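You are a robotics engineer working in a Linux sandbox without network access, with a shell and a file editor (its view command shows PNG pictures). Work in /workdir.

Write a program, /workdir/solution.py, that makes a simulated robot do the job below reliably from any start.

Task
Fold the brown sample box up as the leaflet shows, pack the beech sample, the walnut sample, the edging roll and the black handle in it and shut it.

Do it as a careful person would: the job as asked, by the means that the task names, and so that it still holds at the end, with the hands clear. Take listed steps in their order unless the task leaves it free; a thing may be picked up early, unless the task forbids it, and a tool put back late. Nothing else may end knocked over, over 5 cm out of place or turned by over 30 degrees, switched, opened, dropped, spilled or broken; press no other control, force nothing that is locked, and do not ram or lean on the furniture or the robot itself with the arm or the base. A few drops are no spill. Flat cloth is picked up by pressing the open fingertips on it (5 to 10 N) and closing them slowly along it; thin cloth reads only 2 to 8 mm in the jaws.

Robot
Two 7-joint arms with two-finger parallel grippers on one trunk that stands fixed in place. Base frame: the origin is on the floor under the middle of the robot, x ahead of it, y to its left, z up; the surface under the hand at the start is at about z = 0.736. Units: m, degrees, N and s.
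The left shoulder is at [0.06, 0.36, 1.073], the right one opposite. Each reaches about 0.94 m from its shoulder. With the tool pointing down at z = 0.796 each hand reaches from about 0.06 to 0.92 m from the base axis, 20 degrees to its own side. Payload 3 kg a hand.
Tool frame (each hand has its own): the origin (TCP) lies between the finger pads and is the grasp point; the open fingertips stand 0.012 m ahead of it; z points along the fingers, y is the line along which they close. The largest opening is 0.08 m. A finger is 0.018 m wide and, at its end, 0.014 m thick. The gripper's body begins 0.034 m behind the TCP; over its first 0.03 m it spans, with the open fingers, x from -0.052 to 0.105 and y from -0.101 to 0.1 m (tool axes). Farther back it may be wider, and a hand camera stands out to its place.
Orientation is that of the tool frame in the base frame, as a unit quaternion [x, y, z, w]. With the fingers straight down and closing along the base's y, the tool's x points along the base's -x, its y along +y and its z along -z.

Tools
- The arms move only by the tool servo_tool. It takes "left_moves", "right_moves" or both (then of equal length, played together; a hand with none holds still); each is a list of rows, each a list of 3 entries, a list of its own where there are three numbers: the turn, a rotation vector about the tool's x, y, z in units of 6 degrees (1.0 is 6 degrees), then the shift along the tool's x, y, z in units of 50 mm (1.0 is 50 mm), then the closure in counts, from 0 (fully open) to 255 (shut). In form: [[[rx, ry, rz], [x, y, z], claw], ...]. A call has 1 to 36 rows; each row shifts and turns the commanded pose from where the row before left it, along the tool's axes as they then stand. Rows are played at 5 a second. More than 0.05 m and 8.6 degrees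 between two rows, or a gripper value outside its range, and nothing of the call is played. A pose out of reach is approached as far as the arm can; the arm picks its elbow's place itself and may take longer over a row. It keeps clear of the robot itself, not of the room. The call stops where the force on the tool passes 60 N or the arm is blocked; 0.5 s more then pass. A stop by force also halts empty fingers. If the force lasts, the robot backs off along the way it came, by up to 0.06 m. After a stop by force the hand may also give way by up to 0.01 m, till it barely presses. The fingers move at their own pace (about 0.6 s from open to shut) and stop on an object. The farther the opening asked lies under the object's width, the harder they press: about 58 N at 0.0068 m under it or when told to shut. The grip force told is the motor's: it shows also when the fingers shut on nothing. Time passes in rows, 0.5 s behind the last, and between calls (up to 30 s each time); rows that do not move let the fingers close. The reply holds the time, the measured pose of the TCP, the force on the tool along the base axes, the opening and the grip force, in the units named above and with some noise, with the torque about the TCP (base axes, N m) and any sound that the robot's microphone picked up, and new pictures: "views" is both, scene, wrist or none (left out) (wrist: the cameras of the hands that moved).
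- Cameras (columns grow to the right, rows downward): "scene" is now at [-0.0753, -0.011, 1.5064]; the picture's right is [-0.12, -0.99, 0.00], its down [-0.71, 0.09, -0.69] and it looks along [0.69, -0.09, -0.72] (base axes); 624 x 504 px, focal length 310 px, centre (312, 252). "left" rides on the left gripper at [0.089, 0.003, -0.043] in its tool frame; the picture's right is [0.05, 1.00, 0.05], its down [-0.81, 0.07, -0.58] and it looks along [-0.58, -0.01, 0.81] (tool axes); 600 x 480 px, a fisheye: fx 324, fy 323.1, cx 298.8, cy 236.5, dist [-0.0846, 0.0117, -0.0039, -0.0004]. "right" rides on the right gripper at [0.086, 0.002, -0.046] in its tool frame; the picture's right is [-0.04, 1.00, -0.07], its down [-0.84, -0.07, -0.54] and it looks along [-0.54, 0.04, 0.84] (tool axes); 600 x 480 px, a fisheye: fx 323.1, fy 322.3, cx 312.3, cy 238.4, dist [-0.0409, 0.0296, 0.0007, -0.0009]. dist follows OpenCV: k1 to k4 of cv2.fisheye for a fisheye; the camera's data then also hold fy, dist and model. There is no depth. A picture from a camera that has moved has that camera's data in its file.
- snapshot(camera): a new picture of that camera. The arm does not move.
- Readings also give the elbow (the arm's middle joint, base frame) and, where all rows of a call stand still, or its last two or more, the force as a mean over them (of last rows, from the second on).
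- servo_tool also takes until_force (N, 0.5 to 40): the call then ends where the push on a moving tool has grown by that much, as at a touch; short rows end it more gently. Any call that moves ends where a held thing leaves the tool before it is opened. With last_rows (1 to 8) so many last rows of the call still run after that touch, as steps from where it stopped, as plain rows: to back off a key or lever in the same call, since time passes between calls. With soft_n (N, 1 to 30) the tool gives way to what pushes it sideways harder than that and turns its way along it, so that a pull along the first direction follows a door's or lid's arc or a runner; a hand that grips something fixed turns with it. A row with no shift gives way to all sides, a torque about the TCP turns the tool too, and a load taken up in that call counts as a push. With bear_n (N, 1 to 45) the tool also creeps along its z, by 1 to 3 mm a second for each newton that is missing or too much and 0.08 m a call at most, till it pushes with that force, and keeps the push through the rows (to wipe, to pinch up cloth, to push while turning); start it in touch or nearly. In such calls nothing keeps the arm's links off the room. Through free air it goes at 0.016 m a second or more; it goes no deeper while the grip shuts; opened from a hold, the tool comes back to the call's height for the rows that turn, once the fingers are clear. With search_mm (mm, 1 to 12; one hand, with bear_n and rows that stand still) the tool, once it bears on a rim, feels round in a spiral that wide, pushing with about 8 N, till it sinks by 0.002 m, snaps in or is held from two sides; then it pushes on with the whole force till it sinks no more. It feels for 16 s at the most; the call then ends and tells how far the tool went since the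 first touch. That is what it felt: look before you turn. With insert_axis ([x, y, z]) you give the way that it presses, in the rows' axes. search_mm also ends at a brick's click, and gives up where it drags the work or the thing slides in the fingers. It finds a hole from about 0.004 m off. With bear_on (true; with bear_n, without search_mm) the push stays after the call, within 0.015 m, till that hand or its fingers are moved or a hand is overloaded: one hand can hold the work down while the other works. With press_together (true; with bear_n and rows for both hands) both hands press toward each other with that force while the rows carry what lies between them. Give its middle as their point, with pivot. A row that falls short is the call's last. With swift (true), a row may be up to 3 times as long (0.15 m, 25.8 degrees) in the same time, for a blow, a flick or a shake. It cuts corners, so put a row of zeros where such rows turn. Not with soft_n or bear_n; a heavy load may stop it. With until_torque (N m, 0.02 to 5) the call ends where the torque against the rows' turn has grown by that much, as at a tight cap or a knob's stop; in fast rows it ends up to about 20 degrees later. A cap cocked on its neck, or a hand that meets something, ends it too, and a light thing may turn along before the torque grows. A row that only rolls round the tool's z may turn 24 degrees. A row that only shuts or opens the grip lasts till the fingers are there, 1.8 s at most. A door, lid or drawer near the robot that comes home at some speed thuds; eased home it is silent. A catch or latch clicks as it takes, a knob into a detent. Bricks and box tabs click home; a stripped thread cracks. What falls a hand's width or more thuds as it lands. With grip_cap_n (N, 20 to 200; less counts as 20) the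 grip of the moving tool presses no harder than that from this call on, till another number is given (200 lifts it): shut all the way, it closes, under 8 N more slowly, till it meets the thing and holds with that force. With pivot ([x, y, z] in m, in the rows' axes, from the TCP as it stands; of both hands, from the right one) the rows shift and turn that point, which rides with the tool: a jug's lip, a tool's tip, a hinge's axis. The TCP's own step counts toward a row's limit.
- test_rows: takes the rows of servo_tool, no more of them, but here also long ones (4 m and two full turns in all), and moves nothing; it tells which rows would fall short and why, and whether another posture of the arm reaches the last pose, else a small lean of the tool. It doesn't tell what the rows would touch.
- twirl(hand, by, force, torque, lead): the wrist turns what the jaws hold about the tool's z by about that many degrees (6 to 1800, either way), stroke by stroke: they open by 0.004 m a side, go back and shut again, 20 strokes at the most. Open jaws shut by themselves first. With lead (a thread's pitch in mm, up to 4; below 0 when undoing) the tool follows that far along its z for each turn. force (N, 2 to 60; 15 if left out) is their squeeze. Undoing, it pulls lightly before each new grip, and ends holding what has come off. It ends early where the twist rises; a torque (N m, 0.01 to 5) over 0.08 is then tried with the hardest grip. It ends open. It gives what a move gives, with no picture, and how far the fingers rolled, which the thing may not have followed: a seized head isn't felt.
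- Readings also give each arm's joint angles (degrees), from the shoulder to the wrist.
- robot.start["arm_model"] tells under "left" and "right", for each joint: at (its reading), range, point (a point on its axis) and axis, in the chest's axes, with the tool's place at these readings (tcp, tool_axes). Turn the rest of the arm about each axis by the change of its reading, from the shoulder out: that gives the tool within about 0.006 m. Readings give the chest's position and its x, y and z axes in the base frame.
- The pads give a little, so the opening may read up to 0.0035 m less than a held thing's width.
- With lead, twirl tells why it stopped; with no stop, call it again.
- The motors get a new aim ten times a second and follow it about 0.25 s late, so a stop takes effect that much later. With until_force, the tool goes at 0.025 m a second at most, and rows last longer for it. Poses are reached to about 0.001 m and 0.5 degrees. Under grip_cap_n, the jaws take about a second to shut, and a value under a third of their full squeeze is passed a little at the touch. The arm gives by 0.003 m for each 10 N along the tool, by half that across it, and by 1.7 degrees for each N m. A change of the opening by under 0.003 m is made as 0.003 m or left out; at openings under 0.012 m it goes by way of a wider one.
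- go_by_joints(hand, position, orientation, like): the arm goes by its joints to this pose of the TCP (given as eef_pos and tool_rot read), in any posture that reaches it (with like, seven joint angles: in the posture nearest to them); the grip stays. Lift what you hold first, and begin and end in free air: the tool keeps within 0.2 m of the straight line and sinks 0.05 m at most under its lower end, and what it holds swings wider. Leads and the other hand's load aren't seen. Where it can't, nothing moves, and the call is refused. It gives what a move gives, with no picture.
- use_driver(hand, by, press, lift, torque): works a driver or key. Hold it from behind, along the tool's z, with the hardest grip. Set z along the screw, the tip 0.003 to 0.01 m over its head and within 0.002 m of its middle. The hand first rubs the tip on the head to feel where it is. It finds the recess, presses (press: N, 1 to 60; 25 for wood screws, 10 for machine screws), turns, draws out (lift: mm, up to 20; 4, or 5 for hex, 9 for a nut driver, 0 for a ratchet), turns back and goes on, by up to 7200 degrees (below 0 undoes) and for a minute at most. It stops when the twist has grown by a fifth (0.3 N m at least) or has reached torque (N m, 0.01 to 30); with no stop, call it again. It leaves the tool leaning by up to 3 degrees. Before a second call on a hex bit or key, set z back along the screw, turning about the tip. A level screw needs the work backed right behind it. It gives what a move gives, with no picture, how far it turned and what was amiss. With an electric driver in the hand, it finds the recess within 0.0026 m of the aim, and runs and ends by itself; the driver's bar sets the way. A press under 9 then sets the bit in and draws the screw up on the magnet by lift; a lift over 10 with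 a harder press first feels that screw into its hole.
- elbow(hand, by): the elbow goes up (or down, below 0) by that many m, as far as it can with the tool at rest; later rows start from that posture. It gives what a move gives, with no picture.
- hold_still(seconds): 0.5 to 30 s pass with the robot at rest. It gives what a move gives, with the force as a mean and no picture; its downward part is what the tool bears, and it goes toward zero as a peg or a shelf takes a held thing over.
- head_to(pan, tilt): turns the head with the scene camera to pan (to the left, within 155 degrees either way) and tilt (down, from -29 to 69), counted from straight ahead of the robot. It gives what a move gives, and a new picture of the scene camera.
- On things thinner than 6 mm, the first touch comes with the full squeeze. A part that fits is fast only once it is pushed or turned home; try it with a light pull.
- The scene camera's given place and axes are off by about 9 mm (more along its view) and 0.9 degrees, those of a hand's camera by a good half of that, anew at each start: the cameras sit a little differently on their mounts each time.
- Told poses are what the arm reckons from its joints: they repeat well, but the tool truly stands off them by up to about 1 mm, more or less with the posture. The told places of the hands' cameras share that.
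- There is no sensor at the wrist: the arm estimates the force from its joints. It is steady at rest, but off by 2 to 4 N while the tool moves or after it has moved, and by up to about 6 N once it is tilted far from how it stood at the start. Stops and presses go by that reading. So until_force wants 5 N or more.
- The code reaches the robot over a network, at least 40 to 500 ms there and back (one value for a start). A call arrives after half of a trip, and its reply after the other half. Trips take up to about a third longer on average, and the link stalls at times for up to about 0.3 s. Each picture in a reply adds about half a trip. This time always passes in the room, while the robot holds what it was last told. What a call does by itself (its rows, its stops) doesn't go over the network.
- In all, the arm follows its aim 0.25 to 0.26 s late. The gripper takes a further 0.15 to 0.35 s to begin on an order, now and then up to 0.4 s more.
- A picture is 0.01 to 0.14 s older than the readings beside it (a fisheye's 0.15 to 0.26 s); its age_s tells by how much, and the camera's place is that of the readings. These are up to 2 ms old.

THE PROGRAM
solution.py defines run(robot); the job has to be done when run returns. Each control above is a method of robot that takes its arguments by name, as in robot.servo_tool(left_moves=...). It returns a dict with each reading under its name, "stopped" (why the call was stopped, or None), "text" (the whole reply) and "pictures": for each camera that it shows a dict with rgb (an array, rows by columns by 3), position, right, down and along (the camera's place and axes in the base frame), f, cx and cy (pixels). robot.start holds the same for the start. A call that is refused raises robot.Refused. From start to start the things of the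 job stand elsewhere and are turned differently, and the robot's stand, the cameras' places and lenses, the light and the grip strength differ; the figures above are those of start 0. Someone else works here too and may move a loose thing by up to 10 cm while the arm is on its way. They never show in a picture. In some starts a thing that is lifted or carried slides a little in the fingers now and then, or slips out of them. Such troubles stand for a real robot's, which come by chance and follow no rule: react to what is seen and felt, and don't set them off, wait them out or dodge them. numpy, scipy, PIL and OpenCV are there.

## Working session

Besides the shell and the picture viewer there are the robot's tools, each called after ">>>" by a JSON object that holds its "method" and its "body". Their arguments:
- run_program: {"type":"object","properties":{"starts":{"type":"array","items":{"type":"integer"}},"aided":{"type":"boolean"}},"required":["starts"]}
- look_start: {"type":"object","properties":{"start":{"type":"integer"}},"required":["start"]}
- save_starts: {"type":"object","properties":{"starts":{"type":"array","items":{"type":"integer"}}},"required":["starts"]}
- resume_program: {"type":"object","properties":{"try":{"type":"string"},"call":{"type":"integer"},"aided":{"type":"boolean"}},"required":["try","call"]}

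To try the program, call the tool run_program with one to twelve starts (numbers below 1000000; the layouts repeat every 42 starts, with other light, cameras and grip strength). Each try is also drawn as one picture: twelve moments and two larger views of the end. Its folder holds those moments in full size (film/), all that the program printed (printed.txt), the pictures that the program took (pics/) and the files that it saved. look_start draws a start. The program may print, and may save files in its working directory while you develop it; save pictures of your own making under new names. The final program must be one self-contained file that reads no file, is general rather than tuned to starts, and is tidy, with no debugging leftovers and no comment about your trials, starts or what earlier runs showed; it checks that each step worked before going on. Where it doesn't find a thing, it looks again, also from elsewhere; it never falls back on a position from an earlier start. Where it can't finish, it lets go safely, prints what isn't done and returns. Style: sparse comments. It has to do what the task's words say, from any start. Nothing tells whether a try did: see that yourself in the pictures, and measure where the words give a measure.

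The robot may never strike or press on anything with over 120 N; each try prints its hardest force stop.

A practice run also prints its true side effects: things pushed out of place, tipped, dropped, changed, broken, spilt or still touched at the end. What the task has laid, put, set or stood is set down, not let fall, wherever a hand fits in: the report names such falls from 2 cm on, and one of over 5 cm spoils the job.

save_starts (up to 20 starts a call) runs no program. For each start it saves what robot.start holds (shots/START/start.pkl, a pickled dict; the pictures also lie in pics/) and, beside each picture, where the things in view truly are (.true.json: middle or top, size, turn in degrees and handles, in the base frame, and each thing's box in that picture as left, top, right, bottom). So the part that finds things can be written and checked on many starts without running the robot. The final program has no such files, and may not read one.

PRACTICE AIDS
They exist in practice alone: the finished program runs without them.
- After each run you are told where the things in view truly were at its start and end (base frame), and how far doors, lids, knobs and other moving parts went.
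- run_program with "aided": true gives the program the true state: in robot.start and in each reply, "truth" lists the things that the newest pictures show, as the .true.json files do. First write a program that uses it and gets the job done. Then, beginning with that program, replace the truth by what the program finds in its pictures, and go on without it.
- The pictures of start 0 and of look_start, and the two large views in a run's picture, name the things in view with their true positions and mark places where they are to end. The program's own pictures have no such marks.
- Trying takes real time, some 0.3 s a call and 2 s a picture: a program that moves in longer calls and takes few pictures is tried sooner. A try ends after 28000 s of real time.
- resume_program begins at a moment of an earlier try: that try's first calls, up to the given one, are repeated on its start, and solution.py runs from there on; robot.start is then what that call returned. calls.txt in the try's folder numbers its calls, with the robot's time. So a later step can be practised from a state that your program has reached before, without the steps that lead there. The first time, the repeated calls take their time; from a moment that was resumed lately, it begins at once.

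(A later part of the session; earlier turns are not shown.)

>>> {"method": "run_program", "body": {"starts": [310,311,312,313,314,315,316,317,318,319], "aided": true}}

```text
start 310: the program ran to its end; ended at 1329 s after 636 calls; force stops 0; side effects: none; picture: runs/101_start310/film.png
truly, at the start (base frame, m): brown sample box middle [0.492, 0.124, 0.749], turned 27.0 degrees; beech sample middle [0.697, 0.025, 0.756], turned 32.0 degrees; brown sample box inside top [0.491, 0.125, 0.75], turned 27.0 degrees; walnut sample middle [0.664, -0.277, 0.756], turned -54.0 degrees; edging roll middle [0.606, -0.137, 0.757], turned -47.0 degrees; black handle middle [0.756, -0.198, 0.753], turned 3.0 degrees; brown sample box back wall middle [0.443, 0.218, 0.749], turned to -0.0 degrees (shut 90.0, open 0.0); brown sample box right side middle [0.591, 0.174, 0.749], turned to 0.0 degrees (shut 90.0, open 0.0); brown sample box right back ear middle [0.542, 0.268, 0.749], turned to 0.0 degrees (shut 90.0, open 0.0); brown sample box left side middle [0.393, 0.073, 0.749], turned to 0.0 degrees (shut 90.0, open 0.0); brown sample box front wall middle [0.54, 0.029, 0.749], turned to -0.0 degrees (shut 90.0, open 0.0); brown sample box left back ear middle [0.345, 0.167, 0.749], turned to 0.0 degrees (shut 90.0, open 0.0); brown sample box right front ear middle [0.64, 0.079, 0.749], turned to -0.0 degrees (shut 90.0, open 0.0); brown sample box lid middle [0.397, 0.308, 0.749], turned to 0.0 degrees (shut 90.0, open 0.0); brown sample box wall top middle [0.553, 0.004, 0.749], turned to -0.0 degrees (shut 90.0, open 0.0); brown sample box right lid wing middle [0.485, 0.357, 0.749], turned to 0.0 degrees (shut 90.0, open 0.0)
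truly, at the end (base frame, m): brown sample box middle [0.546, 0.063, 0.749], turned 10.0 degrees; aerial coupler middle [0.573, -0.556, 0.766], turned -84.0 degrees; large grommet cover middle [0.644, -0.56, 0.765], turned -84.0 degrees; large grommet middle [0.728, -0.551, 0.762], turned -84.0 degrees
truly, parts that move: brown sample box back wall turns from 90 (shut) to 0 (open) degrees: -0 at the start, -0.3 to 90.5 on the way, 87.3 at the end; brown sample box right side turns from 90 (shut) to 0 (open) degrees: 0 at the start, 0 to 153.3 on the way, 91.4 at the end; brown sample box right back ear turns from 90 (shut) to 0 (open) degrees: 0 at the start, -54.1 to 153.7 on the way, 89.5 at the end; brown sample box left side turns from 90 (shut) to 0 (open) degrees: 0 at the start, 0 to 155.4 on the way, 89.7 at the end; brown sample box front wall turns from 90 (shut) to 0 (open) degrees: -0 at the start, -0 to 90.9 on the way, 89.4 at the end; brown sample box left back ear turns from 90 (shut) to 0 (open) degrees: 0 at the start, -61.1 to 154.5 on the way, 89.4 at the end; brown sample box right front ear turns from 90 (shut) to 0 (open) degrees: -0 at the start, -54.1 to 147 on the way, 89.6 at the end; brown sample box lid turns from 90 (shut) to 0 (open) degrees: 0 at the start, -1.9 to 91.6 on the way, 91.6 at the end

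start 311: the program ran to its end; ended at 1351 s after 707 calls; force stops 0; side effects: none; picture: runs/101_start311/film.png
truly, at the start (base frame, m): brown sample box middle [0.679, 0.168, 0.735], turned -12.0 degrees; beech sample middle [0.839, 0.009, 0.743], turned 121.0 degrees; brown sample box inside top [0.68, 0.17, 0.737], turned -12.0 degrees; walnut sample middle [0.799, -0.207, 0.743], turned 139.0 degrees; edging roll middle [0.731, -0.054, 0.744], turned 22.0 degrees; black handle middle [0.525, -0.099, 0.739], turned -45.0 degrees; brown sample box left back ear middle [0.593, 0.295, 0.735], turned to 0.0 degrees (shut 90.0, open 0.0); brown sample box left lid wing middle [0.626, 0.395, 0.735], turned to 0.0 degrees (shut 90.0, open 0.0); brown sample box left side middle [0.571, 0.192, 0.735], turned to 0.0 degrees (shut 90.0, open 0.0); brown sample box back wall middle [0.702, 0.272, 0.735], turned to -0.0 degrees (shut 90.0, open 0.0); brown sample box lid middle [0.723, 0.371, 0.735], turned to 0.0 degrees (shut 90.0, open 0.0); aerial coupler middle [0.637, -0.47, 0.752], turned -84.0 degrees; brown sample box lid flap middle [0.744, 0.465, 0.735], turned to 0.0 degrees (shut 90.0, open 0.0); large grommet cover middle [0.708, -0.475, 0.751], turned -84.0 degrees; brown sample box left front ear middle [0.548, 0.087, 0.735], turned to -0.0 degrees (shut 90.0, open 0.0); brown sample box right back ear middle [0.81, 0.248, 0.735], turned to 0.0 degrees (shut 90.0, open 0.0)
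truly, at the end (base frame, m): brown sample box middle [0.547, 0.061, 0.735], turned 10.0 degrees; aerial coupler middle [0.637, -0.47, 0.752], turned -84.0 degrees; large grommet cover middle [0.708, -0.475, 0.751], turned -84.0 degrees; large grommet middle [0.793, -0.465, 0.748], turned -84.0 degrees
truly, parts that move: brown sample box left back ear turns from 90 (shut) to 0 (open) degrees: 0 at the start, -59.7 to 154.5 on the way, 89.4 at the end; brown sample box left lid wing turns from 90 (shut) to 0 (open) degrees: 0 at the start, 0 to 155.7 on the way, 92 at the end; brown sample box left side turns from 90 (shut) to 0 (open) degrees: 0 at the start, 0 to 155 on the way, 90.1 at the end; brown sample box back wall turns from 90 (shut) to 0 (open) degrees: -0 at the start, -1.5 to 90.5 on the way, 87.4 at the end; brown sample box lid turns from 90 (shut) to 0 (open) degrees: 0 at the start, -2.8 to 92.3 on the way, 92.3 at the end; brown sample box lid flap turns from 90 (shut) to 0 (open) degrees: 0 at the start, -0.4 to 105.5 on the way, 87.3 at the end; brown sample box left front ear turns from 90 (shut) to 0 (open) degrees: -0 at the start, -59.8 to 147.5 on the way, 89.6 at the end; brown sample box right back ear turns from 90 (shut) to 0 (open) degrees: 0 at the start, -56.1 to 154.5 on the way, 89.5 at the end

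start 312: the program ran to its end; ended at 1321 s after 708 calls; force stops 0; side effects: none; picture: runs/101_start312/film.png
truly, at the start (base frame, m): brown sample box middle [0.539, 0.189, 0.748], turned 13.0 degrees; beech sample middle [0.819, -0.05, 0.755], turned 68.0 degrees; brown sample box inside top [0.538, 0.191, 0.749], turned 13.0 degrees; walnut sample middle [0.728, 0.04, 0.755], turned -133.0 degrees; edging roll middle [0.538, -0.088, 0.757], turned -100.0 degrees; black handle middle [0.679, -0.188, 0.752], turned -79.0 degrees; brown sample box left back ear middle [0.407, 0.267, 0.748], turned to 0.0 degrees (shut 90.0, open 0.0); brown sample box back wall middle [0.515, 0.293, 0.748], turned to -0.0 degrees (shut 90.0, open 0.0); brown sample box left side middle [0.43, 0.164, 0.748], turned to 0.0 degrees (shut 90.0, open 0.0); brown sample box left lid wing middle [0.393, 0.371, 0.748], turned to 0.0 degrees (shut 90.0, open 0.0); brown sample box lid middle [0.492, 0.391, 0.748], turned to 0.0 degrees (shut 90.0, open 0.0); brown sample box right back ear middle [0.623, 0.317, 0.748], turned to 0.0 degrees (shut 90.0, open 0.0); brown sample box right side middle [0.647, 0.214, 0.748], turned to 0.0 degrees (shut 90.0, open 0.0); brown sample box left front ear middle [0.455, 0.059, 0.748], turned to -0.0 degrees (shut 90.0, open 0.0); brown sample box front wall middle [0.563, 0.085, 0.748], turned to -0.0 degrees (shut 90.0, open 0.0); brown sample box right lid wing middle [0.589, 0.417, 0.748], turned to 0.0 degrees (shut 90.0, open 0.0)
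truly, at the end (base frame, m): brown sample box middle [0.546, 0.064, 0.748], turned 10.0 degrees; aerial coupler middle [0.566, -0.481, 0.765], turned -84.0 degrees; large grommet cover middle [0.637, -0.486, 0.764], turned -84.0 degrees; large grommet middle [0.722, -0.476, 0.761], turned -84.0 degrees
truly, parts that move: brown sample box left back ear turns from 90 (shut) to 0 (open) degrees: 0 at the start, -60.6 to 153 on the way, 89.4 at the end; brown sample box back wall turns from 90 (shut) to 0 (open) degrees: -0 at the start, -1.4 to 90.5 on the way, 87.4 at the end; brown sample box left side turns from 90 (shut) to 0 (open) degrees: 0 at the start, 0 to 155.3 on the way, 90.2 at the end; brown sample box left lid wing turns from 90 (shut) to 0 (open) degrees: 0 at the start, 0 to 154.8 on the way, 90.9 at the end; brown sample box lid turns from 90 (shut) to 0 (open) degrees: 0 at the start, -2.8 to 92.4 on the way, 92.4 at the end; brown sample box right back ear turns from 90 (shut) to 0 (open) degrees: 0 at the start, -54.2 to 153.8 on the way, 89.5 at the end; brown sample box right side turns from 90 (shut) to 0 (open) degrees: 0 at the start, 0 to 153.4 on the way, 91.4 at the end; brown sample box left front ear turns from 90 (shut) to 0 (open) degrees: -0 at the start, -60.6 to 147.3 on the way, 89.6 at the end

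start 313: the program ran to its end; ended at 1215 s after 663 calls; force stops 0; side effects: none; picture: runs/101_start313/film.png
truly, at the start (base frame, m): brown sample box middle [0.599, 0.091, 0.749], turned 109.0 degrees; beech sample middle [0.752, -0.269, 0.757], turned 11.0 degrees; brown sample box inside top [0.597, 0.091, 0.75], turned 109.0 degrees; walnut sample middle [0.795, -0.032, 0.757], turned 20.0 degrees; edging roll middle [0.572, -0.17, 0.756], turned -101.0 degrees; black handle middle [0.736, -0.164, 0.753], turned 45.0 degrees; brown sample box right back ear middle [0.463, 0.163, 0.749], turned to 0.0 degrees (shut 90.0, open 0.0); brown sample box back wall middle [0.498, 0.057, 0.749], turned to -0.0 degrees (shut 90.0, open 0.0); brown sample box right side middle [0.563, 0.197, 0.749], turned to 0.0 degrees (shut 90.0, open 0.0); brown sample box right lid wing middle [0.367, 0.12, 0.749], turned to 0.0 degrees (shut 90.0, open 0.0); brown sample box lid middle [0.402, 0.025, 0.749], turned to 0.0 degrees (shut 90.0, open 0.0); brown sample box left back ear middle [0.534, -0.048, 0.749], turned to 0.0 degrees (shut 90.0, open 0.0); brown sample box left side middle [0.634, -0.014, 0.749], turned to 0.0 degrees (shut 90.0, open 0.0); brown sample box right front ear middle [0.665, 0.231, 0.749], turned to -0.0 degrees (shut 90.0, open 0.0); brown sample box front wall middle [0.699, 0.125, 0.749], turned to -0.0 degrees (shut 90.0, open 0.0); brown sample box left lid wing middle [0.431, -0.072, 0.749], turned to 0.0 degrees (shut 90.0, open 0.0)
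truly, at the end (base frame, m): brown sample box middle [0.548, 0.066, 0.749], turned 10.0 degrees; aerial coupler middle [0.546, -0.524, 0.766], turned -93.0 degrees; large grommet cover middle [0.615, -0.539, 0.765], turned -93.0 degrees; large grommet middle [0.7, -0.543, 0.762], turned -93.0 degrees
truly, parts that move: brown sample box right back ear turns from 90 (shut) to 0 (open) degrees: 0 at the start, -52.6 to 152.4 on the way, 89.5 at the end; brown sample box back wall turns from 90 (shut) to 0 (open) degrees: -0 at the start, -1.3 to 90.5 on the way, 87.3 at the end; brown sample box right side turns from 90 (shut) to 0 (open) degrees: 0 at the start, 0 to 152.9 on the way, 91.5 at the end; brown sample box right lid wing turns from 90 (shut) to 0 (open) degrees: 0 at the start, 0 to 155.6 on the way, 92.2 at the end; brown sample box lid turns from 90 (shut) to 0 (open) degrees: 0 at the start, -2.7 to 91.8 on the way, 91.8 at the end; brown sample box left back ear turns from 90 (shut) to 0 (open) degrees: 0 at the start, -54.1 to 153.5 on the way, 89.4 at the end; brown sample box left side turns from 90 (shut) to 0 (open) degrees: 0 at the start, 0 to 153.3 on the way, 89.5 at the end; brown sample box right front ear turns from 90 (shut) to 0 (open) degrees: -0 at the start, -52.6 to 145.9 on the way, 89.6 at the end

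start 314: the program ran to its end; ended at 1151 s after 690 calls; force stops 0; side effects: none; picture: runs/101_start314/film.png
truly, at the start (base frame, m): brown sample box middle [0.655, 0.138, 0.745], turned 34.0 degrees; beech sample middle [0.715, -0.136, 0.753], turned -19.0 degrees; brown sample box inside top [0.654, 0.14, 0.746], turned 34.0 degrees; walnut sample middle [0.609, -0.125, 0.753], turned -4.0 degrees; edging roll middle [0.875, -0.163, 0.753], turned -17.0 degrees; black handle middle [0.505, -0.01, 0.75], turned 9.0 degrees; large grommet cover middle [0.549, -0.466, 0.761], turned -97.0 degrees; brown sample box back wall middle [0.596, 0.227, 0.745], turned to -0.0 degrees (shut 90.0, open 0.0); brown sample box lid middle [0.539, 0.31, 0.745], turned to 0.0 degrees (shut 90.0, open 0.0); large grommet middle [0.634, -0.476, 0.758], turned -97.0 degrees; aerial coupler middle [0.481, -0.445, 0.762], turned -97.0 degrees; brown sample box left lid wing middle [0.454, 0.257, 0.745], turned to 0.0 degrees (shut 90.0, open 0.0); brown sample box right lid wing middle [0.622, 0.369, 0.745], turned to 0.0 degrees (shut 90.0, open 0.0); brown sample box left back ear middle [0.504, 0.164, 0.745], turned to 0.0 degrees (shut 90.0, open 0.0); brown sample box right back ear middle [0.688, 0.288, 0.745], turned to 0.0 degrees (shut 90.0, open 0.0); brown sample box lid flap middle [0.486, 0.391, 0.745], turned to 0.0 degrees (shut 90.0, open 0.0)
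truly, at the end (base frame, m): brown sample box middle [0.545, 0.065, 0.745], turned 9.0 degrees; brown sample box inside top [0.545, 0.067, 0.746], turned 9.0 degrees; aerial coupler middle [0.481, -0.445, 0.762], turned -97.0 degrees; large grommet cover middle [0.549, -0.466, 0.761], turned -97.0 degrees; large grommet middle [0.634, -0.476, 0.758], turned -97.0 degrees; leaflet middle [0.758, -0.817, 0.876], turned -86.0 degrees
truly, parts that move: brown sample box back wall turns from 90 (shut) to 0 (open) degrees: -0 at the start, -1.4 to 90.6 on the way, 87.4 at the end; brown sample box lid turns from 90 (shut) to 0 (open) degrees: 0 at the start, -1.5 to 92.5 on the way, 92.5 at the end; brown sample box left lid wing turns from 90 (shut) to 0 (open) degrees: 0 at the start, 0 to 154.9 on the way, 91.2 at the end; brown sample box right lid wing turns from 90 (shut) to 0 (open) degrees: 0 at the start, 0 to 155.3 on the way, 91.6 at the end; brown sample box left back ear turns from 90 (shut) to 0 (open) degrees: 0 at the start, -61.4 to 157.1 on the way, 89.5 at the end; brown sample box right back ear turns from 90 (shut) to 0 (open) degrees: 0 at the start, -55.7 to 156.3 on the way, 89.5 at the end; brown sample box lid flap turns from 90 (shut) to 0 (open) degrees: 0 at the start, -1.1 to 104 on the way, 87.1 at the end; brown sample box right side turns from 90 (shut) to 0 (open) degrees: 0 at the start, 0 to 153.8 on the way, 91.5 at the end

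start 315: the program ran to its end; ended at 1413 s after 688 calls; force stops 0; side effects: none; picture: runs/101_start315/film.png
truly, at the start (base frame, m): brown sample box middle [0.664, 0.164, 0.736], turned 49.0 degrees; beech sample middle [0.64, -0.154, 0.744], turned 100.0 degrees; brown sample box inside top [0.662, 0.165, 0.738], turned 49.0 degrees; walnut sample middle [0.859, -0.021, 0.744], turned -130.0 degrees; edging roll middle [0.636, -0.044, 0.744], turned -147.0 degrees; black handle middle [0.759, -0.015, 0.744], turned -48.0 degrees; brown sample box right back ear middle [0.657, 0.317, 0.736], turned to 0.0 degrees (shut 90.0, open 0.0); brown sample box back wall middle [0.584, 0.234, 0.736], turned to 0.0 degrees (shut 90.0, open 0.0); brown sample box right lid wing middle [0.571, 0.378, 0.736], turned to 0.0 degrees (shut 90.0, open 0.0); brown sample box lid middle [0.507, 0.3, 0.736], turned to 0.0 degrees (shut 90.0, open 0.0); brown sample box right side middle [0.737, 0.248, 0.736], turned to -0.0 degrees (shut 90.0, open 0.0); brown sample box left back ear middle [0.511, 0.15, 0.736], turned to 0.0 degrees (shut 90.0, open 0.0); brown sample box left lid wing middle [0.439, 0.226, 0.736], turned to 0.0 degrees (shut 90.0, open 0.0); brown sample box lid flap middle [0.435, 0.364, 0.736], turned to 0.0 degrees (shut 90.0, open 0.0); brown sample box left side middle [0.591, 0.08, 0.736], turned to 0.0 degrees (shut 90.0, open 0.0); brown sample box right front ear middle [0.818, 0.177, 0.736], turned to -0.0 degrees (shut 90.0, open 0.0)
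truly, at the end (base frame, m): aerial coupler middle [0.606, -0.434, 0.753], turned -85.0 degrees; large grommet cover middle [0.677, -0.439, 0.752], turned -85.0 degrees; large grommet middle [0.762, -0.431, 0.749], turned -85.0 degrees
truly, parts that move: brown sample box right back ear turns from 90 (shut) to 0 (open) degrees: 0 at the start, -57.8 to 154.4 on the way, 90.5 at the end; brown sample box back wall turns from 90 (shut) to 0 (open) degrees: 0 at the start, -1.3 to 90.5 on the way, 87.5 at the end; brown sample box right lid wing turns from 90 (shut) to 0 (open) degrees: 0 at the start, 0 to 154.6 on the way, 91.6 at the end; brown sample box lid turns from 90 (shut) to 0 (open) degrees: 0 at the start, -2 to 92.6 on the way, 92.6 at the end; brown sample box right side turns from 90 (shut) to 0 (open) degrees: -0 at the start, -0 to 154.4 on the way, 91.5 at the end; brown sample box left back ear turns from 90 (shut) to 0 (open) degrees: 0 at the start, -54.2 to 154.6 on the way, 90.3 at the end; brown sample box left lid wing turns from 90 (shut) to 0 (open) degrees: 0 at the start, 0 to 153.9 on the way, 91.2 at the end; brown sample box lid flap turns from 90 (shut) to 0 (open) degrees: 0 at the start, -0.9 to 104.8 on the way, 87.1 at the end

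start 316: the program ran to its end; ended at 1114 s after 641 calls; force stops 0; side effects: none; picture: runs/101_start316/film.png
truly, at the start (base frame, m): brown sample box middle [0.682, 0.057, 0.75], turned 9.0 degrees; beech sample middle [0.715, -0.166, 0.758], turned -117.0 degrees; brown sample box inside top [0.682, 0.059, 0.752], turned 9.0 degrees; walnut sample middle [0.63, -0.242, 0.758], turned -172.0 degrees; edging roll middle [0.784, -0.365, 0.758], turned 155.0 degrees; black handle middle [0.822, -0.254, 0.755], turned 66.0 degrees; brown sample box left side middle [0.572, 0.04, 0.75], turned to 0.0 degrees (shut 90.0, open 0.0); brown sample box left back ear middle [0.556, 0.144, 0.75], turned to 0.0 degrees (shut 90.0, open 0.0); brown sample box left front ear middle [0.589, -0.067, 0.75], turned to -0.0 degrees (shut 90.0, open 0.0); brown sample box left lid wing middle [0.549, 0.249, 0.75], turned to 0.0 degrees (shut 90.0, open 0.0); brown sample box back wall middle [0.665, 0.162, 0.75], turned to -0.0 degrees (shut 90.0, open 0.0); brown sample box front wall middle [0.699, -0.048, 0.75], turned to -0.0 degrees (shut 90.0, open 0.0); brown sample box lid middle [0.649, 0.262, 0.75], turned to 0.0 degrees (shut 90.0, open 0.0); brown sample box wall top middle [0.703, -0.075, 0.75], turned to -0.0 degrees (shut 90.0, open 0.0); brown sample box inner wall middle [0.707, -0.102, 0.75], turned to 0.0 degrees (shut 90.0, open 0.0); aerial coupler middle [0.516, -0.613, 0.767], turned -92.0 degrees
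truly, at the end (base frame, m): brown sample box middle [0.545, 0.061, 0.75], turned 10.0 degrees; aerial coupler middle [0.516, -0.613, 0.767], turned -92.0 degrees; large grommet cover middle [0.586, -0.627, 0.766], turned -92.0 degrees; large grommet middle [0.671, -0.631, 0.763], turned -92.0 degrees
truly, parts that move: brown sample box left side turns from 90 (shut) to 0 (open) degrees: 0 at the start, 0 to 154.5 on the way, 91.1 at the end; brown sample box left back ear turns from 90 (shut) to 0 (open) degrees: 0 at the start, -57.9 to 153.2 on the way, 89.5 at the end; brown sample box left front ear turns from 90 (shut) to 0 (open) degrees: -0 at the start, -57.9 to 148 on the way, 89.6 at the end; brown sample box left lid wing turns from 90 (shut) to 0 (open) degrees: 0 at the start, 0 to 155.8 on the way, 92.1 at the end; brown sample box back wall turns from 90 (shut) to 0 (open) degrees: -0 at the start, -1.3 to 90.5 on the way, 87.3 at the end; brown sample box front wall turns from 90 (shut) to 0 (open) degrees: -0 at the start, -0 to 90.9 on the way, 89.4 at the end; brown sample box lid turns from 90 (shut) to 0 (open) degrees: 0 at the start, -2.8 to 91.8 on the way, 91.8 at the end; brown sample box wall top turns from 90 (shut) to 0 (open) degrees: -0 at the start, -0 to 98.1 on the way, 93.1 at the end

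start 317: the program ran to its end; ended at 1126 s after 630 calls; force stops 0; side effects: none; picture: runs/101_start317/film.png
truly, at the start (base frame, m): brown sample box middle [0.71, 0.0, 0.74], turned -14.0 degrees; beech sample middle [0.531, -0.37, 0.748], turned 174.0 degrees; brown sample box inside top [0.711, 0.002, 0.742], turned -14.0 degrees; walnut sample middle [0.707, -0.427, 0.748], turned 120.0 degrees; edging roll middle [0.775, -0.346, 0.749], turned 97.0 degrees; black handle middle [0.628, -0.273, 0.744], turned 62.0 degrees; brown sample box left side middle [0.603, 0.028, 0.74], turned to 0.0 degrees (shut 90.0, open 0.0); brown sample box left front ear middle [0.576, -0.076, 0.74], turned to -0.0 degrees (shut 90.0, open 0.0); brown sample box left back ear middle [0.629, 0.13, 0.74], turned to 0.0 degrees (shut 90.0, open 0.0); brown sample box inner wall middle [0.67, -0.156, 0.74], turned to 0.0 degrees (shut 90.0, open 0.0); aerial coupler middle [0.572, -0.65, 0.757], turned -92.0 degrees; brown sample box wall top middle [0.677, -0.13, 0.74], turned to -0.0 degrees (shut 90.0, open 0.0); large grommet cover middle [0.642, -0.665, 0.756], turned -92.0 degrees; brown sample box front wall middle [0.684, -0.103, 0.74], turned to -0.0 degrees (shut 90.0, open 0.0)
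truly, at the end (base frame, m): brown sample box middle [0.547, 0.064, 0.74], turned 9.0 degrees; aerial coupler middle [0.572, -0.65, 0.757], turned -92.0 degrees; large grommet cover middle [0.642, -0.665, 0.756], turned -92.0 degrees; large grommet middle [0.726, -0.668, 0.753], turned -92.0 degrees
truly, parts that move: brown sample box left side turns from 90 (shut) to 0 (open) degrees: 0 at the start, 0 to 152.2 on the way, 90.2 at the end; brown sample box left front ear turns from 90 (shut) to 0 (open) degrees: -0 at the start, -50.1 to 148.5 on the way, 89.6 at the end; brown sample box left back ear turns from 90 (shut) to 0 (open) degrees: 0 at the start, -50 to 155 on the way, 89.4 at the end; brown sample box inner wall turns from 90 (shut) to 0 (open) degrees: 0 at the start, 0 to 110.8 on the way, 88.8 at the end; brown sample box wall top turns from 90 (shut) to 0 (open) degrees: -0 at the start, -0 to 97.3 on the way, 90.4 at the end; brown sample box front wall turns from 90 (shut) to 0 (open) degrees: -0 at the start, -0 to 91 on the way, 89.4 at the end; brown sample box back wall turns from 90 (shut) to 0 (open) degrees: -0 at the start, -1.4 to 90.5 on the way, 87.4 at the end; brown sample box lid turns from 90 (shut) to 0 (open) degrees: 0 at the start, -2.7 to 92 on the way, 92 at the end

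start 318: the program ran to its end; ended at 1432 s after 681 calls; force stops 0; side effects: none; picture: runs/101_start318/film.png
truly, at the start (base frame, m): brown sample box middle [0.614, 0.277, 0.74], turned -3.0 degrees; beech sample middle [0.753, 0.001, 0.747], turned -169.0 degrees; brown sample box inside top [0.614, 0.279, 0.742], turned -3.0 degrees; walnut sample middle [0.867, -0.045, 0.747], turned -135.0 degrees; edging roll middle [0.494, 0.027, 0.748], turned 172.0 degrees; black handle middle [0.623, -0.176, 0.745], turned 14.0 degrees; brown sample box left back ear middle [0.509, 0.389, 0.74], turned to 0.0 degrees (shut 90.0, open 0.0); brown sample box left side middle [0.503, 0.283, 0.74], turned to 0.0 degrees (shut 90.0, open 0.0); brown sample box back wall middle [0.62, 0.383, 0.74], turned to -0.0 degrees (shut 90.0, open 0.0); brown sample box left lid wing middle [0.525, 0.493, 0.74], turned to 0.0 degrees (shut 90.0, open 0.0); large grommet cover middle [0.565, -0.381, 0.756], turned -94.0 degrees; brown sample box left front ear middle [0.497, 0.176, 0.74], turned to -0.0 degrees (shut 90.0, open 0.0); large grommet middle [0.649, -0.387, 0.753], turned -94.0 degrees; aerial coupler middle [0.496, -0.365, 0.757], turned -94.0 degrees; brown sample box lid middle [0.626, 0.484, 0.74], turned to 0.0 degrees (shut 90.0, open 0.0); brown sample box front wall middle [0.608, 0.171, 0.74], turned to -0.0 degrees (shut 90.0, open 0.0)
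truly, at the end (base frame, m): aerial coupler middle [0.496, -0.365, 0.757], turned -94.0 degrees; large grommet cover middle [0.565, -0.381, 0.756], turned -94.0 degrees; large grommet middle [0.649, -0.387, 0.753], turned -94.0 degrees
truly, parts that move: brown sample box left back ear turns from 90 (shut) to 0 (open) degrees: 0 at the start, -54.1 to 152.9 on the way, 89.5 at the end; brown sample box left side turns from 90 (shut) to 0 (open) degrees: 0 at the start, 0 to 153.3 on the way, 90.8 at the end; brown sample box back wall turns from 90 (shut) to 0 (open) degrees: -0 at the start, -1.4 to 90.5 on the way, 87.4 at the end; brown sample box left lid wing turns from 90 (shut) to 0 (open) degrees: 0 at the start, 0 to 154.5 on the way, 91.2 at the end; brown sample box left front ear turns from 90 (shut) to 0 (open) degrees: -0 at the start, -54.1 to 147.3 on the way, 89.6 at the end; brown sample box lid turns from 90 (shut) to 0 (open) degrees: 0 at the start, -2.6 to 92.1 on the way, 92.1 at the end; brown sample box front wall turns from 90 (shut) to 0 (open) degrees: -0 at the start, -0 to 90.8 on the way, 89.4 at the end; brown sample box lid flap turns from 90 (shut) to 0 (open) degrees: 0 at the start, -0.6 to 105.4 on the way, 87.5 at the end

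start 319: the program ran to its end; ended at 1330 s after 668 calls; force stops 0; side effects: none; picture: runs/101_start319/film.png
truly, at the start (base frame, m): brown sample box middle [0.663, 0.19, 0.738], turned -3.0 degrees; beech sample middle [0.528, -0.047, 0.745], turned -48.0 degrees; brown sample box inside top [0.663, 0.192, 0.739], turned -3.0 degrees; walnut sample middle [0.661, -0.295, 0.745], turned 111.0 degrees; edging roll middle [0.784, -0.119, 0.745], turned -170.0 degrees; black handle middle [0.597, -0.173, 0.742], turned -88.0 degrees; brown sample box left side middle [0.552, 0.196, 0.738], turned to 0.0 degrees (shut 90.0, open 0.0); brown sample box left front ear middle [0.546, 0.089, 0.738], turned to -0.0 degrees (shut 90.0, open 0.0); brown sample box front wall middle [0.657, 0.084, 0.738], turned to -0.0 degrees (shut 90.0, open 0.0); brown sample box wall top middle [0.655, 0.056, 0.738], turned to -0.0 degrees (shut 90.0, open 0.0); brown sample box left back ear middle [0.558, 0.302, 0.738], turned to 0.0 degrees (shut 90.0, open 0.0); brown sample box back wall middle [0.668, 0.296, 0.738], turned to -0.0 degrees (shut 90.0, open 0.0); brown sample box inner wall middle [0.654, 0.029, 0.738], turned to 0.0 degrees (shut 90.0, open 0.0); brown sample box right side middle [0.774, 0.184, 0.738], turned to 0.0 degrees (shut 90.0, open 0.0); brown sample box right front ear middle [0.768, 0.077, 0.738], turned to -0.0 degrees (shut 90.0, open 0.0); brown sample box right back ear middle [0.779, 0.29, 0.738], turned to 0.0 degrees (shut 90.0, open 0.0)
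truly, at the end (base frame, m): brown sample box middle [0.547, 0.064, 0.738], turned 10.0 degrees; aerial coupler middle [0.535, -0.51, 0.755], turned -86.0 degrees; large grommet cover middle [0.606, -0.517, 0.754], turned -86.0 degrees; large grommet middle [0.691, -0.511, 0.751], turned -86.0 degrees
truly, parts that move: brown sample box left side turns from 90 (shut) to 0 (open) degrees: 0 at the start, 0 to 153.1 on the way, 89.9 at the end; brown sample box left front ear turns from 90 (shut) to 0 (open) degrees: -0 at the start, -53.3 to 148.1 on the way, 89.6 at the end; brown sample box front wall turns from 90 (shut) to 0 (open) degrees: -0 at the start, -0 to 90.8 on the way, 89.4 at the end; brown sample box wall top turns from 90 (shut) to 0 (open) degrees: -0 at the start, -0 to 97.8 on the way, 90.5 at the end; brown sample box left back ear turns from 90 (shut) to 0 (open) degrees: 0 at the start, -53.3 to 153 on the way, 89.4 at the end; brown sample box back wall turns from 90 (shut) to 0 (open) degrees: -0 at the start, -1.4 to 90.5 on the way, 87.4 at the end; brown sample box inner wall turns from 90 (shut) to 0 (open) degrees: 0 at the start, 0 to 110 on the way, 88.7 at the end; brown sample box right side turns from 90 (shut) to 0 (open) degrees: 0 at the start, 0 to 155.1 on the way, 91.5 at the end
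```

```bash
cd /workdir; dev/r 10
```

```text
== 101_start310
8 the front wall c290 t610 lock 24 top=90.5 ff27.9 grips(7, 265)
12 g the lid flap c506 t1092 flap=54/60
17 utting the box c636 t1328 shut True 92
== 101_start311
2 ding the sides c144 t274 arms(21, 131)
8 the front wall c337 t646 lock 24 top=91.6 ff30.1 grips(7, 312)
12 g the lid flap c551 t1085 flap=54/60
17 utting the box c707 t1350 shut True 92
== 101_start312
8 the front wall c334 t620 lock 24 top=90.4 ff35.9 grips(7, 309)
12 g the lid flap c548 t1065 flap=54/60
  ! 580 walnut sample not seen
  ! 580 see walnut sample err [-64.6   5.9] 1
  ! 586 walnut sample not seen
  ! 586 see walnut sample err [-64.6   5.9] 1
  ! 639 STOP row 6 (right hand): touch
17 utting the box c708 t1320 shut True 92
== 101_start313
  ! 50 walnut sample not seen
  ! 50 see walnut sample err [55.3 48.6] 2
  ! 56 walnut sample not seen
  ! 56 see walnut sample err [55.3 48.6] 2
8 the front wall c317 t576 lock 24 top=90.4 ff27.3 grips(7, 292)
12 g the lid flap c533 t1005 flap=54/60
  ! 547 STOP row 6 (right hand): touch
17 utting the box c663 t1214 shut True 92
== 101_start314
  ! 50 edging roll not seen
  ! 50 see edging roll err [ -5.6 -94.4] 0
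  ! 56 edging roll not seen
  ! 56 see edging roll err [ -5.6 -94.4] 0
  ! 91 STOP row 1 (right hand): touch
  ! 84 clung 9
8 the front wall c346 t563 lock 23 top=90.2 ff38.1
17 utting the box c690 t1150 shut True 92
== 101_start315
8 the front wall c338 t695 lock 24 top=90.7 ff25.3 grips(7, 313)
12 g the lid flap c555 t1167 flap=54/61
17 utting the box c688 t1411 shut True 93
== 101_start316
8 the front wall c294 t523 lock 24 top=93.0 ff26.2 grips(7, 269)
12 g the lid flap c510 t923 flap=54/60
16 e black handle c608 t1048 stand(6, 592)
17 utting the box c641 t1113 shut True 92
== 101_start317
   63 box moved [-44.   24.7] -0.2
8 the front wall c282 t509 lock 24 top=90.5 ff27.3 grips(6, 257)
  ! 628 look err [-0.7  3.9 -0.1]
17 utting the box c630 t1125 shut True 92
== 101_start318
8 the front wall c338 t712 lock 24 top=90.7 ff31.2 grips(7, 313)
12 g the lid flap c552 t1193 flap=56/61
  ! 679 look err [-0.1  4.2 -0. ]
17 utting the box c681 t1430 shut True 92
== 101_start319
  ! 50 beech sample not seen
  ! 50 see beech sample err [-22.8 -65.6] 1
  ! 56 beech sample not seen
  ! 56 see beech sample err [-22.8 -65.6] 1
  ! 85 STOP row 6 (right hand): touch
8 the front wall c324 t641 lock 27 top=90.6 ff23.6 grips(6, 296)
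  ! 577 STOP row 6 (right hand): touch
  ! 625 STOP row 6 (right hand): touch
17 utting the box c668 t1328 shut True 93
```

```bash
cd /workdir; cp -r src dev/src_v101; cat dev/final; dev/final; cp solution.py dev/solution_101.py; cat src/c_vision.py src/d_items.py; python3 -m pyflakes solution.py 2>&1 | head
```

```text
#!/bin/bash
cd /workdir; cat src/[a-y]_*.py > solution.py; python3 -c "import ast;ast.parse(open('solution.py').read())"; awk 'length>120{print FILENAME":"FNR": long"}' src/[a-y]_*.py; wc -l solution.py
1688 solution.py


COLOUR_NOISE = np.array([0.1, 0.035, 0.045])
OVEREXPOSED = np.log([200, 230])


class View:
    """One picture, as lightness, redness and yellowness, with its camera. `mount` corrects the camera's place."""

    tone = (1, 0, 0)

    def __init__(self, picture, mount=np.eye(4), hidden=()):
        self.lens = picture
        axes = np.column_stack([picture[key] for key in ('right', 'down', 'along')])
        self.told = pose(1000 * np.array(picture['position']), Rotation.from_matrix(axes).as_matrix())
        self.mount = mount
        rgb = picture['rgb'].astype(np.float32)
        self.colour = np.log(rgb + 12) @ np.float32([(0.45, 0.5, 0.05), (1, -1, 0), (0, 1, -1)]).T
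        self.clear = cv2.erode((cv2.blur(rgb.max(2), (3, 3)) > 5).astype(np.uint8), np.ones((9, 9)), borderValue=0)
        for points in hidden:
            ahead = points[apply(inverse(self.frame), points)[:, 2] > 5]
            if len(ahead) > 2:
                cv2.fillConvexPoly(self.clear, cv2.convexHull(self.project(ahead).astype(np.int32)), 0)

    @property
    def frame(self):
        return self.told @ self.mount

    @property
    def eye(self):
        return self.frame[:3, 3]

    @cached_property
    def contours(self):
        return Contours(self)

    def toned(self, contrast):
        """The same view, with what differs from its ground by `contrast` looking light."""
        view, weights = copy(self), contrast / COLOUR_NOISE
        view.tone = 0.08 * weights / COLOUR_NOISE / (np.linalg.norm(weights) + 1e-6)
        return view

    def colour_at(self, points):
        return np.median(sample(self.colour, self.project(points)), axis=0)

    def project(self, points):
        lens, local = self.lens, apply(inverse(self.frame), points)
        if lens.get('model') == 'fisheye':
            radius = np.hypot(local[..., 0], local[..., 1]) + 1e-9
            angle = np.minimum(np.arctan2(radius, local[..., 2]), 1.4)
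            scale = angle * np.polyval([*lens['dist'][::-1], 1], angle * angle) / radius
        else:
            scale = 1 / np.maximum(local[..., 2], 1)
        return local[..., :2] * scale[..., None] * (lens['f'], lens.get('fy', lens['f'])) + (lens['cx'], lens['cy'])

    def edges(self, points, tangents):
        """Pixels of edge points, and unit vectors toward the face that lies on the tangents' left."""
        pixels = self.project(points)
        along = self.project(points + tangents) - pixels
        return pixels, along[..., ::-1] * (1, -1) / (np.linalg.norm(along, axis=-1, keepdims=True) + 1e-9)

    @lru_cache(maxsize=6)
    def edge_map(self, blur):
        grey = self.colour @ np.float32(self.tone)
        dy, dx = np.gradient(smooth(grey, 0.9))
        xx, xy, yy = (smooth(moment, 1.8) for moment in (dx * dx, dx * dy, dy * dy))
        dots = np.sqrt(np.maximum(xx + yy - np.hypot(xx - yy, 2 * xy), 0) / 2)
        dots = (smooth(dots, blur) - smooth(dots, 6 + 2 * blur)) * np.hypot(blur, 3)
        dy, dx = np.gradient(smooth(grey, blur) * np.hypot(blur, 1))
        return np.dstack([dx, dy, dots, self.clear]).astype(np.float32)

    def response(self, pixels, inward, fluted, blur):
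        """How well the picture shows a light face's edge there, or the dotted cut of corrugated card."""
        found = sample(self.edge_map(blur), pixels)
        step = found[..., 0] * inward[..., 0] + found[..., 1] * inward[..., 1]
        across = np.abs(found[..., 0] * inward[..., 1] - found[..., 1] * inward[..., 0])
        return np.maximum(np.where(fluted, found[..., 2], step - across / 2), 0) * found[..., 3] / 0.07


class Contours(View):
    """A view that responds to any sharp edge, whatever lies on its two sides."""

    def __init__(self, view):
        vars(self).update(vars(view))
        dy, dx = np.gradient(smooth(self.colour, 1.2), axis=(0, 1))
        grain = np.median(np.hypot(dx, dy)[self.clear > 0][::9], axis=0) + 0.02 * COLOUR_NOISE
        doubled = (((dx + 1j * dy) / grain) ** 2).sum(2)
        strength = np.sqrt(np.abs(doubled))
        ridge = np.maximum(strength - smooth(strength, 2.5), 0) ** 2
        doubled *= self.clear * ridge / (ridge + 1.5) / (strength ** 2 + 1e-6)
        self.field = np.dstack([doubled.real, doubled.imag]).astype(np.float32)

    @lru_cache(maxsize=6)
    def edge_map(self, blur):
        return smooth(self.field, blur) * np.float32(np.hypot(blur, 2))

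    def response(self, pixels, inward, fluted, blur):
        found, doubled = sample(self.edge_map(blur), pixels), (inward[..., 0] + 1j * inward[..., 1]) ** 2
        return np.maximum(found[..., 0] * doubled.real + found[..., 1] * doubled.imag - 0.1, 0)


class Plan(View):
    """Views merged into one picture of the bench from straight above."""

    def __init__(self, views, level):
        self.level = level
        grid = np.stack(np.meshgrid(np.arange(260, 1080, 2), np.arange(600, -640, -2), [level + 16]), -1)[:, :, 0]
        total, weights = 0, 1e-6
        for view in views:
            pixels = view.project(grid)
            weight = sample(view.clear, pixels) * (300 / np.linalg.norm(grid - view.eye, axis=2)) ** 4
            total, weights = total + sample(view.colour, pixels) * weight[..., None], weights + weight
        self.colour = (total / weights[..., None]).astype(np.float32)
        self.clear = cv2.erode((weights > 0.03).astype(np.uint8), np.ones((9, 9)))

    def project(self, points):
        return (points[..., :2] - (260, 600)) / (2, -2)


def smooth(image, sigma):
    return cv2.GaussianBlur(image, (0, 0), sigma)


def sample(image, pixels):
    flat = np.clip(pixels, -9, 9999).astype(np.float32).reshape(-1, 2)
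    grid = np.pad(flat, ((0, -len(flat) % 1024), (0, 0))).reshape(-1, 1024, 2)
    found = cv2.remap(image, grid, None, cv2.INTER_LINEAR)
    return found.reshape(-1, *image.shape[2:])[:len(flat)].reshape(*pixels.shape[:-1], *image.shape[2:])


def trace(line, height, spacing, fluted=False):
    """Edge marks along a polyline: rows of point, tangent and whether the edge is fluted."""
    marks = []
    for a, b in zip(np.array(line[:-1], float), np.array(line[1:], float)):
        length = np.linalg.norm(b - a)
        count = int(length / spacing + 0.3)
        marks += [(*(a + (b - a) * (k + 0.5) / count), height, *(b - a) / length, 0, fluted) for k in range(count)]
    return np.array(marks, float).reshape(-1, 7)


def moved(T, marks):
    return np.c_[apply(T, marks[:, :3]), marks[:, 3:6] @ T[:3, :3].T, marks[:, 6]]


def ring(x0, x1, y0, y1):
    return [(x0, y0), (x1, y0), (x1, y1), (x0, y1), (x0, y0)]


def cut_edges(name):
    """A panel's free edges, anticlockwise."""
    outline = PANELS[name][3]
    if name in ('front', 'back'):
        return [outline[:2], outline[2:]]
    if name == 'inner':
        return [outline[::-1]]
    if name == 'flap':
        return [outline]
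    if name == 'base':
        return [ring(29.5, 66, -76.1, -71.7)[::-1], ring(-66, -29.5, -76.1, -71.7)[::-1]]
    if name[0] == 'side':
        return [outline[1:3][::name[1]]]
    if name[0] == 'ear':
        return [outline[1:][::-name[1] * name[2]]]
    return [outline[::name[1]]] if name[0] == 'wing' else []


def box_marks(folds, eye, names=PANELS, spacing=6):
    """The edges that the box shows to a camera at `eye`, in the box's frame."""
    frames, marks = panel_frames(folds), [np.zeros((0, 7))]
    for name in names:
        T = frames[name]
        inside_seen = apply(inverse(T), eye)[2] > CARD
        if T[2, 2] > (0.7 if isinstance(name, tuple) else 0.3) and inside_seen:
            marks += [moved(T, trace(line, CARD, spacing)) for line in cut_edges(name)]
        elif isinstance(name, tuple):
            cut = moved(T, trace(cut_edges(name)[0], CARD / 2, spacing, True))
            outward, sight = np.cross(cut[:, 3:6], T[:3, 2]), eye - cut[:, :3]
            facing = np.sum(outward * sight, 1) > 0.5 * np.linalg.norm(sight, axis=1)
            marks.append(cut[facing & (np.abs(cut[:, 3:6] @ T[:3, 1]) > 0.8)])
        elif name == 'top' and T[2, 2] < -0.7:
            marks.append(moved(T, trace(ring(-84, 84, -138.6, -129.3)[::-1], 0, spacing)))
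        elif name == 'front' and apply(inverse(T), eye)[2] < -60:
            marks.append(moved(T, trace([(-88.3, -128), (-88.3, -80.5), (88.3, -80.5), (88.3, -128)], 0, spacing)))
        elif name == 'lid' and T[2, 2] < -0.95:
            marks.append(moved(T, trace(ring(-83.4, 83.4, LID_Y - 1.5, FLAP_Y + 1.5)[::-1], 0, spacing)))
    marks = np.concatenate(marks)
    for name, (_, _, _, outline) in PANELS.items():
        ends, start = apply(inverse(frames[name]), marks[:, :3]), apply(inverse(frames[name]), eye)
        behind = (ends[:, 2] - CARD / 2) * np.sign(start[2]) < -1.2
        hits = start + (ends - start) * (CARD / 2 - start[2]) / (ends[:, 2:] - start[2] + 1e-9)
        within = (hits[:, :2] > np.min(outline, 0) - 3) & (hits[:, :2] < np.max(outline, 0) + 3)
        marks = marks[~(behind & within.all(1))]
    return marks


def agreement(view, marks, blur=1.5):
    """Per mark in sight, from 0 to 1: how well the picture shows it."""
    if not len(marks):
        return np.zeros(0)
    pixels, inward = view.edges(marks[:, :3], marks[:, 3:6])
    return np.tanh(view.response(pixels, inward, marks[:, 6] > 0, blur))[sample(view.clear, pixels) > 0]


def shifted(T, x, y, yaw):
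    return pose(T[:3, 3] + (x, y, 0), rz(yaw) @ T[:3, :3])


def sweep(view, marks, T, reach, step, yaws, blur, count=1):
    """Tries the marks at a grid of places round T and gives the best few."""
    offsets = np.arange(-reach, reach + step / 2, step)
    grid = np.stack(np.meshgrid(offsets, offsets, [0], indexing='ij'), -1)
    scores = []
    for yaw, strip in product(yaws, np.array_split(grid, 1 + len(grid) // 30)):
        placed = moved(shifted(T, 0, 0, yaw), marks)
        pixels, inward = view.edges(strip + placed[:, :3], placed[:, 3:6])
        scores.append(np.tanh(view.response(pixels, inward, placed[:, 6] > 0, blur)).mean(-1))
    scores = np.concatenate(scores).reshape(-1, len(grid), len(grid))
    peaks = np.argwhere(scores == maximum_filter(scores, 3))
    peaks = sorted(peaks, key=lambda peak: -scores[tuple(peak)])[:count]
    return [shifted(T, offsets[i], offsets[j], yaws[k]) for k, i, j in peaks]


def snap_to_edges(view, marks, reach):
    """Looks for each mark's edge within `reach` pixels; gives the function that measures the misfit."""
    pixels, inward = view.edges(marks[:, :3], marks[:, 3:6])
    offsets = np.arange(-reach, reach + 0.1, 0.25)
    probes = pixels[:, None] + offsets[:, None] * inward[:, None]
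    along = (inward[:, ::-1] * (1, -1))[:, None]
    profiles = np.mean([view.response(probes + k * along, inward[:, None], marks[:, 6:] > 0, 1.0)
                        for k in (-3, 0, 3)], axis=0)
    best = profiles.argmax(1)
    weights = np.tanh(profiles.max(1)) ** 2 * (best > 0) * (best < len(offsets) - 1) * sample(view.clear, pixels)
    targets = probes[np.arange(len(best)), best]
    return lambda points: weights * np.sum((view.project(points) - targets) * inward, axis=1)


def fit(views, marks, T, reaches=(6, 3)):
    for reach in reaches:
        misfits = [snap_to_edges(view, moved(T, marks), reach) for view in views]

        def residuals(change):
            points = apply(shifted(T, *change), marks[:, :3])
            return np.concatenate([misfit(points) for misfit in misfits] + [0.1 * change])

        T = shifted(T, *least_squares(residuals, np.zeros(3), loss='cauchy', f_scale=reach / 3).x)
    return T


def locate(view, marks, T, reach, step, yaws, blur, trust=0.0):
    """The best fit of the marks near T, and its score. With `trust`, a fit counts less the further it lies."""
    if len(marks) < 10:
        return T, 0.0
    results = []
    for guess in [T] + sweep(view, marks[::1 + len(marks) // 100], T, reach, step, yaws, blur, 4):
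        swing = (yaws[1] - yaws[0]) * np.linspace(-0.7, 0.7, 5)
        guess = fit([view], marks, sweep(view, marks, guess, step, step / 3, swing, max(1.5, blur / 2))[0], (4, 2))
        results.append((guess, agreement(view, moved(guess, marks)), np.linalg.norm(guess[:3, 3] - T[:3, 3])))
    T, seen, _ = max(results, key=lambda result: result[1].sum() * (1 - trust * result[2]))
    return T, seen.sum() / max(len(seen), 25)


def calibrate(views, blank):
    """Fits each hand camera's mount and the flat blank's place. `views` holds a list of views per hand."""
    useful = [view for view in sum(views.values(), []) if len(agreement(view, moved(blank, FLAT_MARKS))) > 70]
    roughs = [locate(view, FLAT_MARKS, blank, 25, 5, (-2, 0, 2), 4.0)[0] for view in useful]
    misfits = [snap_to_edges(view, moved(rough, FLAT_MARKS), 10) for view, rough in zip(useful, roughs)]

    def residuals(x):
        for own, mount in zip(views.values(), x[3:].reshape(-1, 6)):
            for view in own:
                view.mount = pose(mount[:3], turn(mount[3:] / 8))
        points = apply(shifted(blank, *x[:3]), FLAT_MARKS[:, :3])
        return np.concatenate([misfit(points) for misfit in misfits] + [0.1 * x[3:]])

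    x = np.zeros(3 + 6 * len(views))
    for reach in (6, 3, 2):
        x = least_squares(residuals, x, loss='soft_l1', f_scale=reach / 4).x
        residuals(x)
        placed = moved(shifted(blank, *x[:3]), FLAT_MARKS)
        misfits = [snap_to_edges(view, placed, reach) for view in useful]
    return shifted(blank, *x[:3]), np.percentile([agreement(view, placed).mean() for view in useful], 15)


STAND_FACE = pose(R=ry(27) @ np.array([[0, 0, -1], [-1, 0, 0], [0, 1, 0]]))
STAND_MARKS = moved(STAND_FACE, trace(ring(-210, 210, 0, 297), 0, 12))
FLAT_MARKS = box_marks(dict.fromkeys(PANELS, 0.0), 1000 * UP)


# Each item's usual size, and its colour less that of the card.
ITEMS = {'beech sample': ((60, 45, 18), (0.38, 0.14, -0.04)), 'walnut sample': ((60, 45, 18), (-0.22, 0.14, -0.04)),
         'edging roll': ((48, 48, 19.5), (0.55, -0.15, -0.24)), 'black handle': ((80, 20, 12), (-0.6, -0.15, -0.24))}
SURVEY_SPOTS = [((700, -40), 195), ((700, -250), 180), ((520, -260), 180), ((520, -80), 180)]


def item_marks(name, size, eye=None):
    """The edges of an item's top, and of its foot on the sides that face the eye."""
    length, width, height = size
    if name == 'edging roll':
        rim = circle(np.zeros(3), length / 2, 24)[:, :2]
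        lines = [rim, 0.46 * rim[::-2]]
    elif name == 'black handle':
        outline = mirrored([(40, -10), (40, -2), (37, -2), (37, 10), (26, 10), (26, -2)])
        lines = [np.array(outline + outline[:1]) * (length / 80, 1)]
    else:
        lines = [ring(-length / 2, length / 2, -width / 2, width / 2)]
    marks = np.concatenate([trace(line, height, 5) for line in lines])
    if eye is None or name == 'edging roll':
        return marks
    facing = np.sum(np.cross(marks[:, 3:6], UP) * (eye - marks[:, :3]), axis=1) > 0.15 * eye[2]
    return np.r_[marks, marks[facing] * (1, 1, 0, 1, 1, 1, 1)]


def circle(place, radius, count=36):
    return place + radius * np.column_stack([*cs(np.linspace(0, 360, count + 1)), np.zeros(count + 1)])


def item_colours(view, name, frame):
    marks = item_marks(name, ITEMS[name][0])
    within = marks[:, :3] + (3.5 if name == 'black handle' else 7) * np.cross(UP, marks[:, 3:6])
    return view.colour_at(apply(frame, within)), view.colour_at(circle(frame[:3, 3], 50))


def fit_item(view, name, frame, card, reach=6, swing=7.5):
    """The item's best fit within `reach` and `swing` of a frame, and a score for its edges and its colour."""
    usual, colour = np.array(ITEMS[name][0]), card + ITEMS[name][1]
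    yaws = [0] if name == 'edging roll' else np.arange(-swing, swing + 1, 7.5)
    contours, results = view.contours, []
    for start in [frame, frame @ pose((0, -6, 0), rz(180))][:2 if name == 'black handle' else 1]:
        marks = item_marks(name, usual, apply(inverse(start), view.eye))
        for guess, scale in product(sweep(contours, marks, start, reach, 2.5, yaws, 3.0, 2), (0.94, 0.98, 1.02, 1.06)):
            size = usual * (scale, scale, 1)
            marks = item_marks(name, size, apply(inverse(guess), view.eye))
            T = sweep(contours, marks, guess, 3, 1, (-5, -2.5, 0, 2.5, 5), 2.0)[0]
            seen = agreement(contours, moved(T, marks), 2.0)
            results.append((Block(T, size), seen.sum() / max(len(seen), 0.75 * len(marks))))
    item, score = max(results, key=lambda result: result[1])
    own, ground = item_colours(view, name, item.frame)
    ground_is_card = np.linalg.norm((ground - card)[1:]) < 0.04
    tint = np.interp(own[0], OVEREXPOSED, (0.09, 0.2))
    own[0] += card[0] - ground[0] - (0.1 if ground_is_card else 0.3)
    unlike = np.linalg.norm((own - colour) / (0.5 if name == 'black handle' else 0.2, tint, tint))
    return item, score - 0.2 * max(0, unlike - 1.3)


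def edges_run_on(view, name, item):
    """How far the edges go on past the item's ends, as those of a longer thing would."""
    marks = item_marks(name, item.size, apply(inverse(item.frame), view.eye))
    ends = [item.frame @ pose((s * item.size[0], 0, 0)) for s in (1, -1)]
    return max(agreement(view.contours, moved(T, marks), 2.0).sum() for T in ends) / len(marks)


def in_sight(view, place):
    return sample(view.clear, view.project(circle(place, 45))).all() and np.linalg.norm(place - view.eye) < 480


def search_item(views, plan, name, card, bench, allowed):
    """The item's best fit anywhere on the bench where `allowed` says it can be, and its score."""
    usual, colour = ITEMS[name]
    middle = pose((670, -100, plan.level))
    yaws = np.arange(0, {'edging roll': 1, 'black handle': 360}.get(name, 180), 12)
    ground, results = cv2.blur(plan.colour, (5, 5)), [(None, 0.0)]
    for T in sweep(plan.toned(card + colour - bench), item_marks(name, usual)[::2], middle, 430, 5, yaws, 1.5, 60):
        if len(results) >= 10 and max(score for _, score in results) > 0.5:
            break
        place = T[:3, 3]
        nearest = sorted((view for view in views if in_sight(view, place)),
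                         key=lambda view: np.linalg.norm(view.eye - place))[:2]
        round_it = sample(ground, plan.project(circle(place, 55)))
        plain = np.linalg.norm((round_it[:, None] - (bench, card))[..., 1:], axis=2).min(1) < 0.06
        if nearest and plain.mean() > 0.35 and allowed(place):
            items, scores = zip(*(fit_item(view, name, T, card) for view in nearest))
            apart = np.linalg.norm(items[0].place - items[-1].place)
            doubt = 0.01 * max(0, apart - 5) + max(0, edges_run_on(nearest[0], name, items[0]) - 0.15)
            results.append((items[0], np.mean(scores) - doubt - 0.3 * max(0, 0.7 - plain.mean())))
    return max(results, key=lambda result: result[1])
python3.13: No module named pyflakes
```

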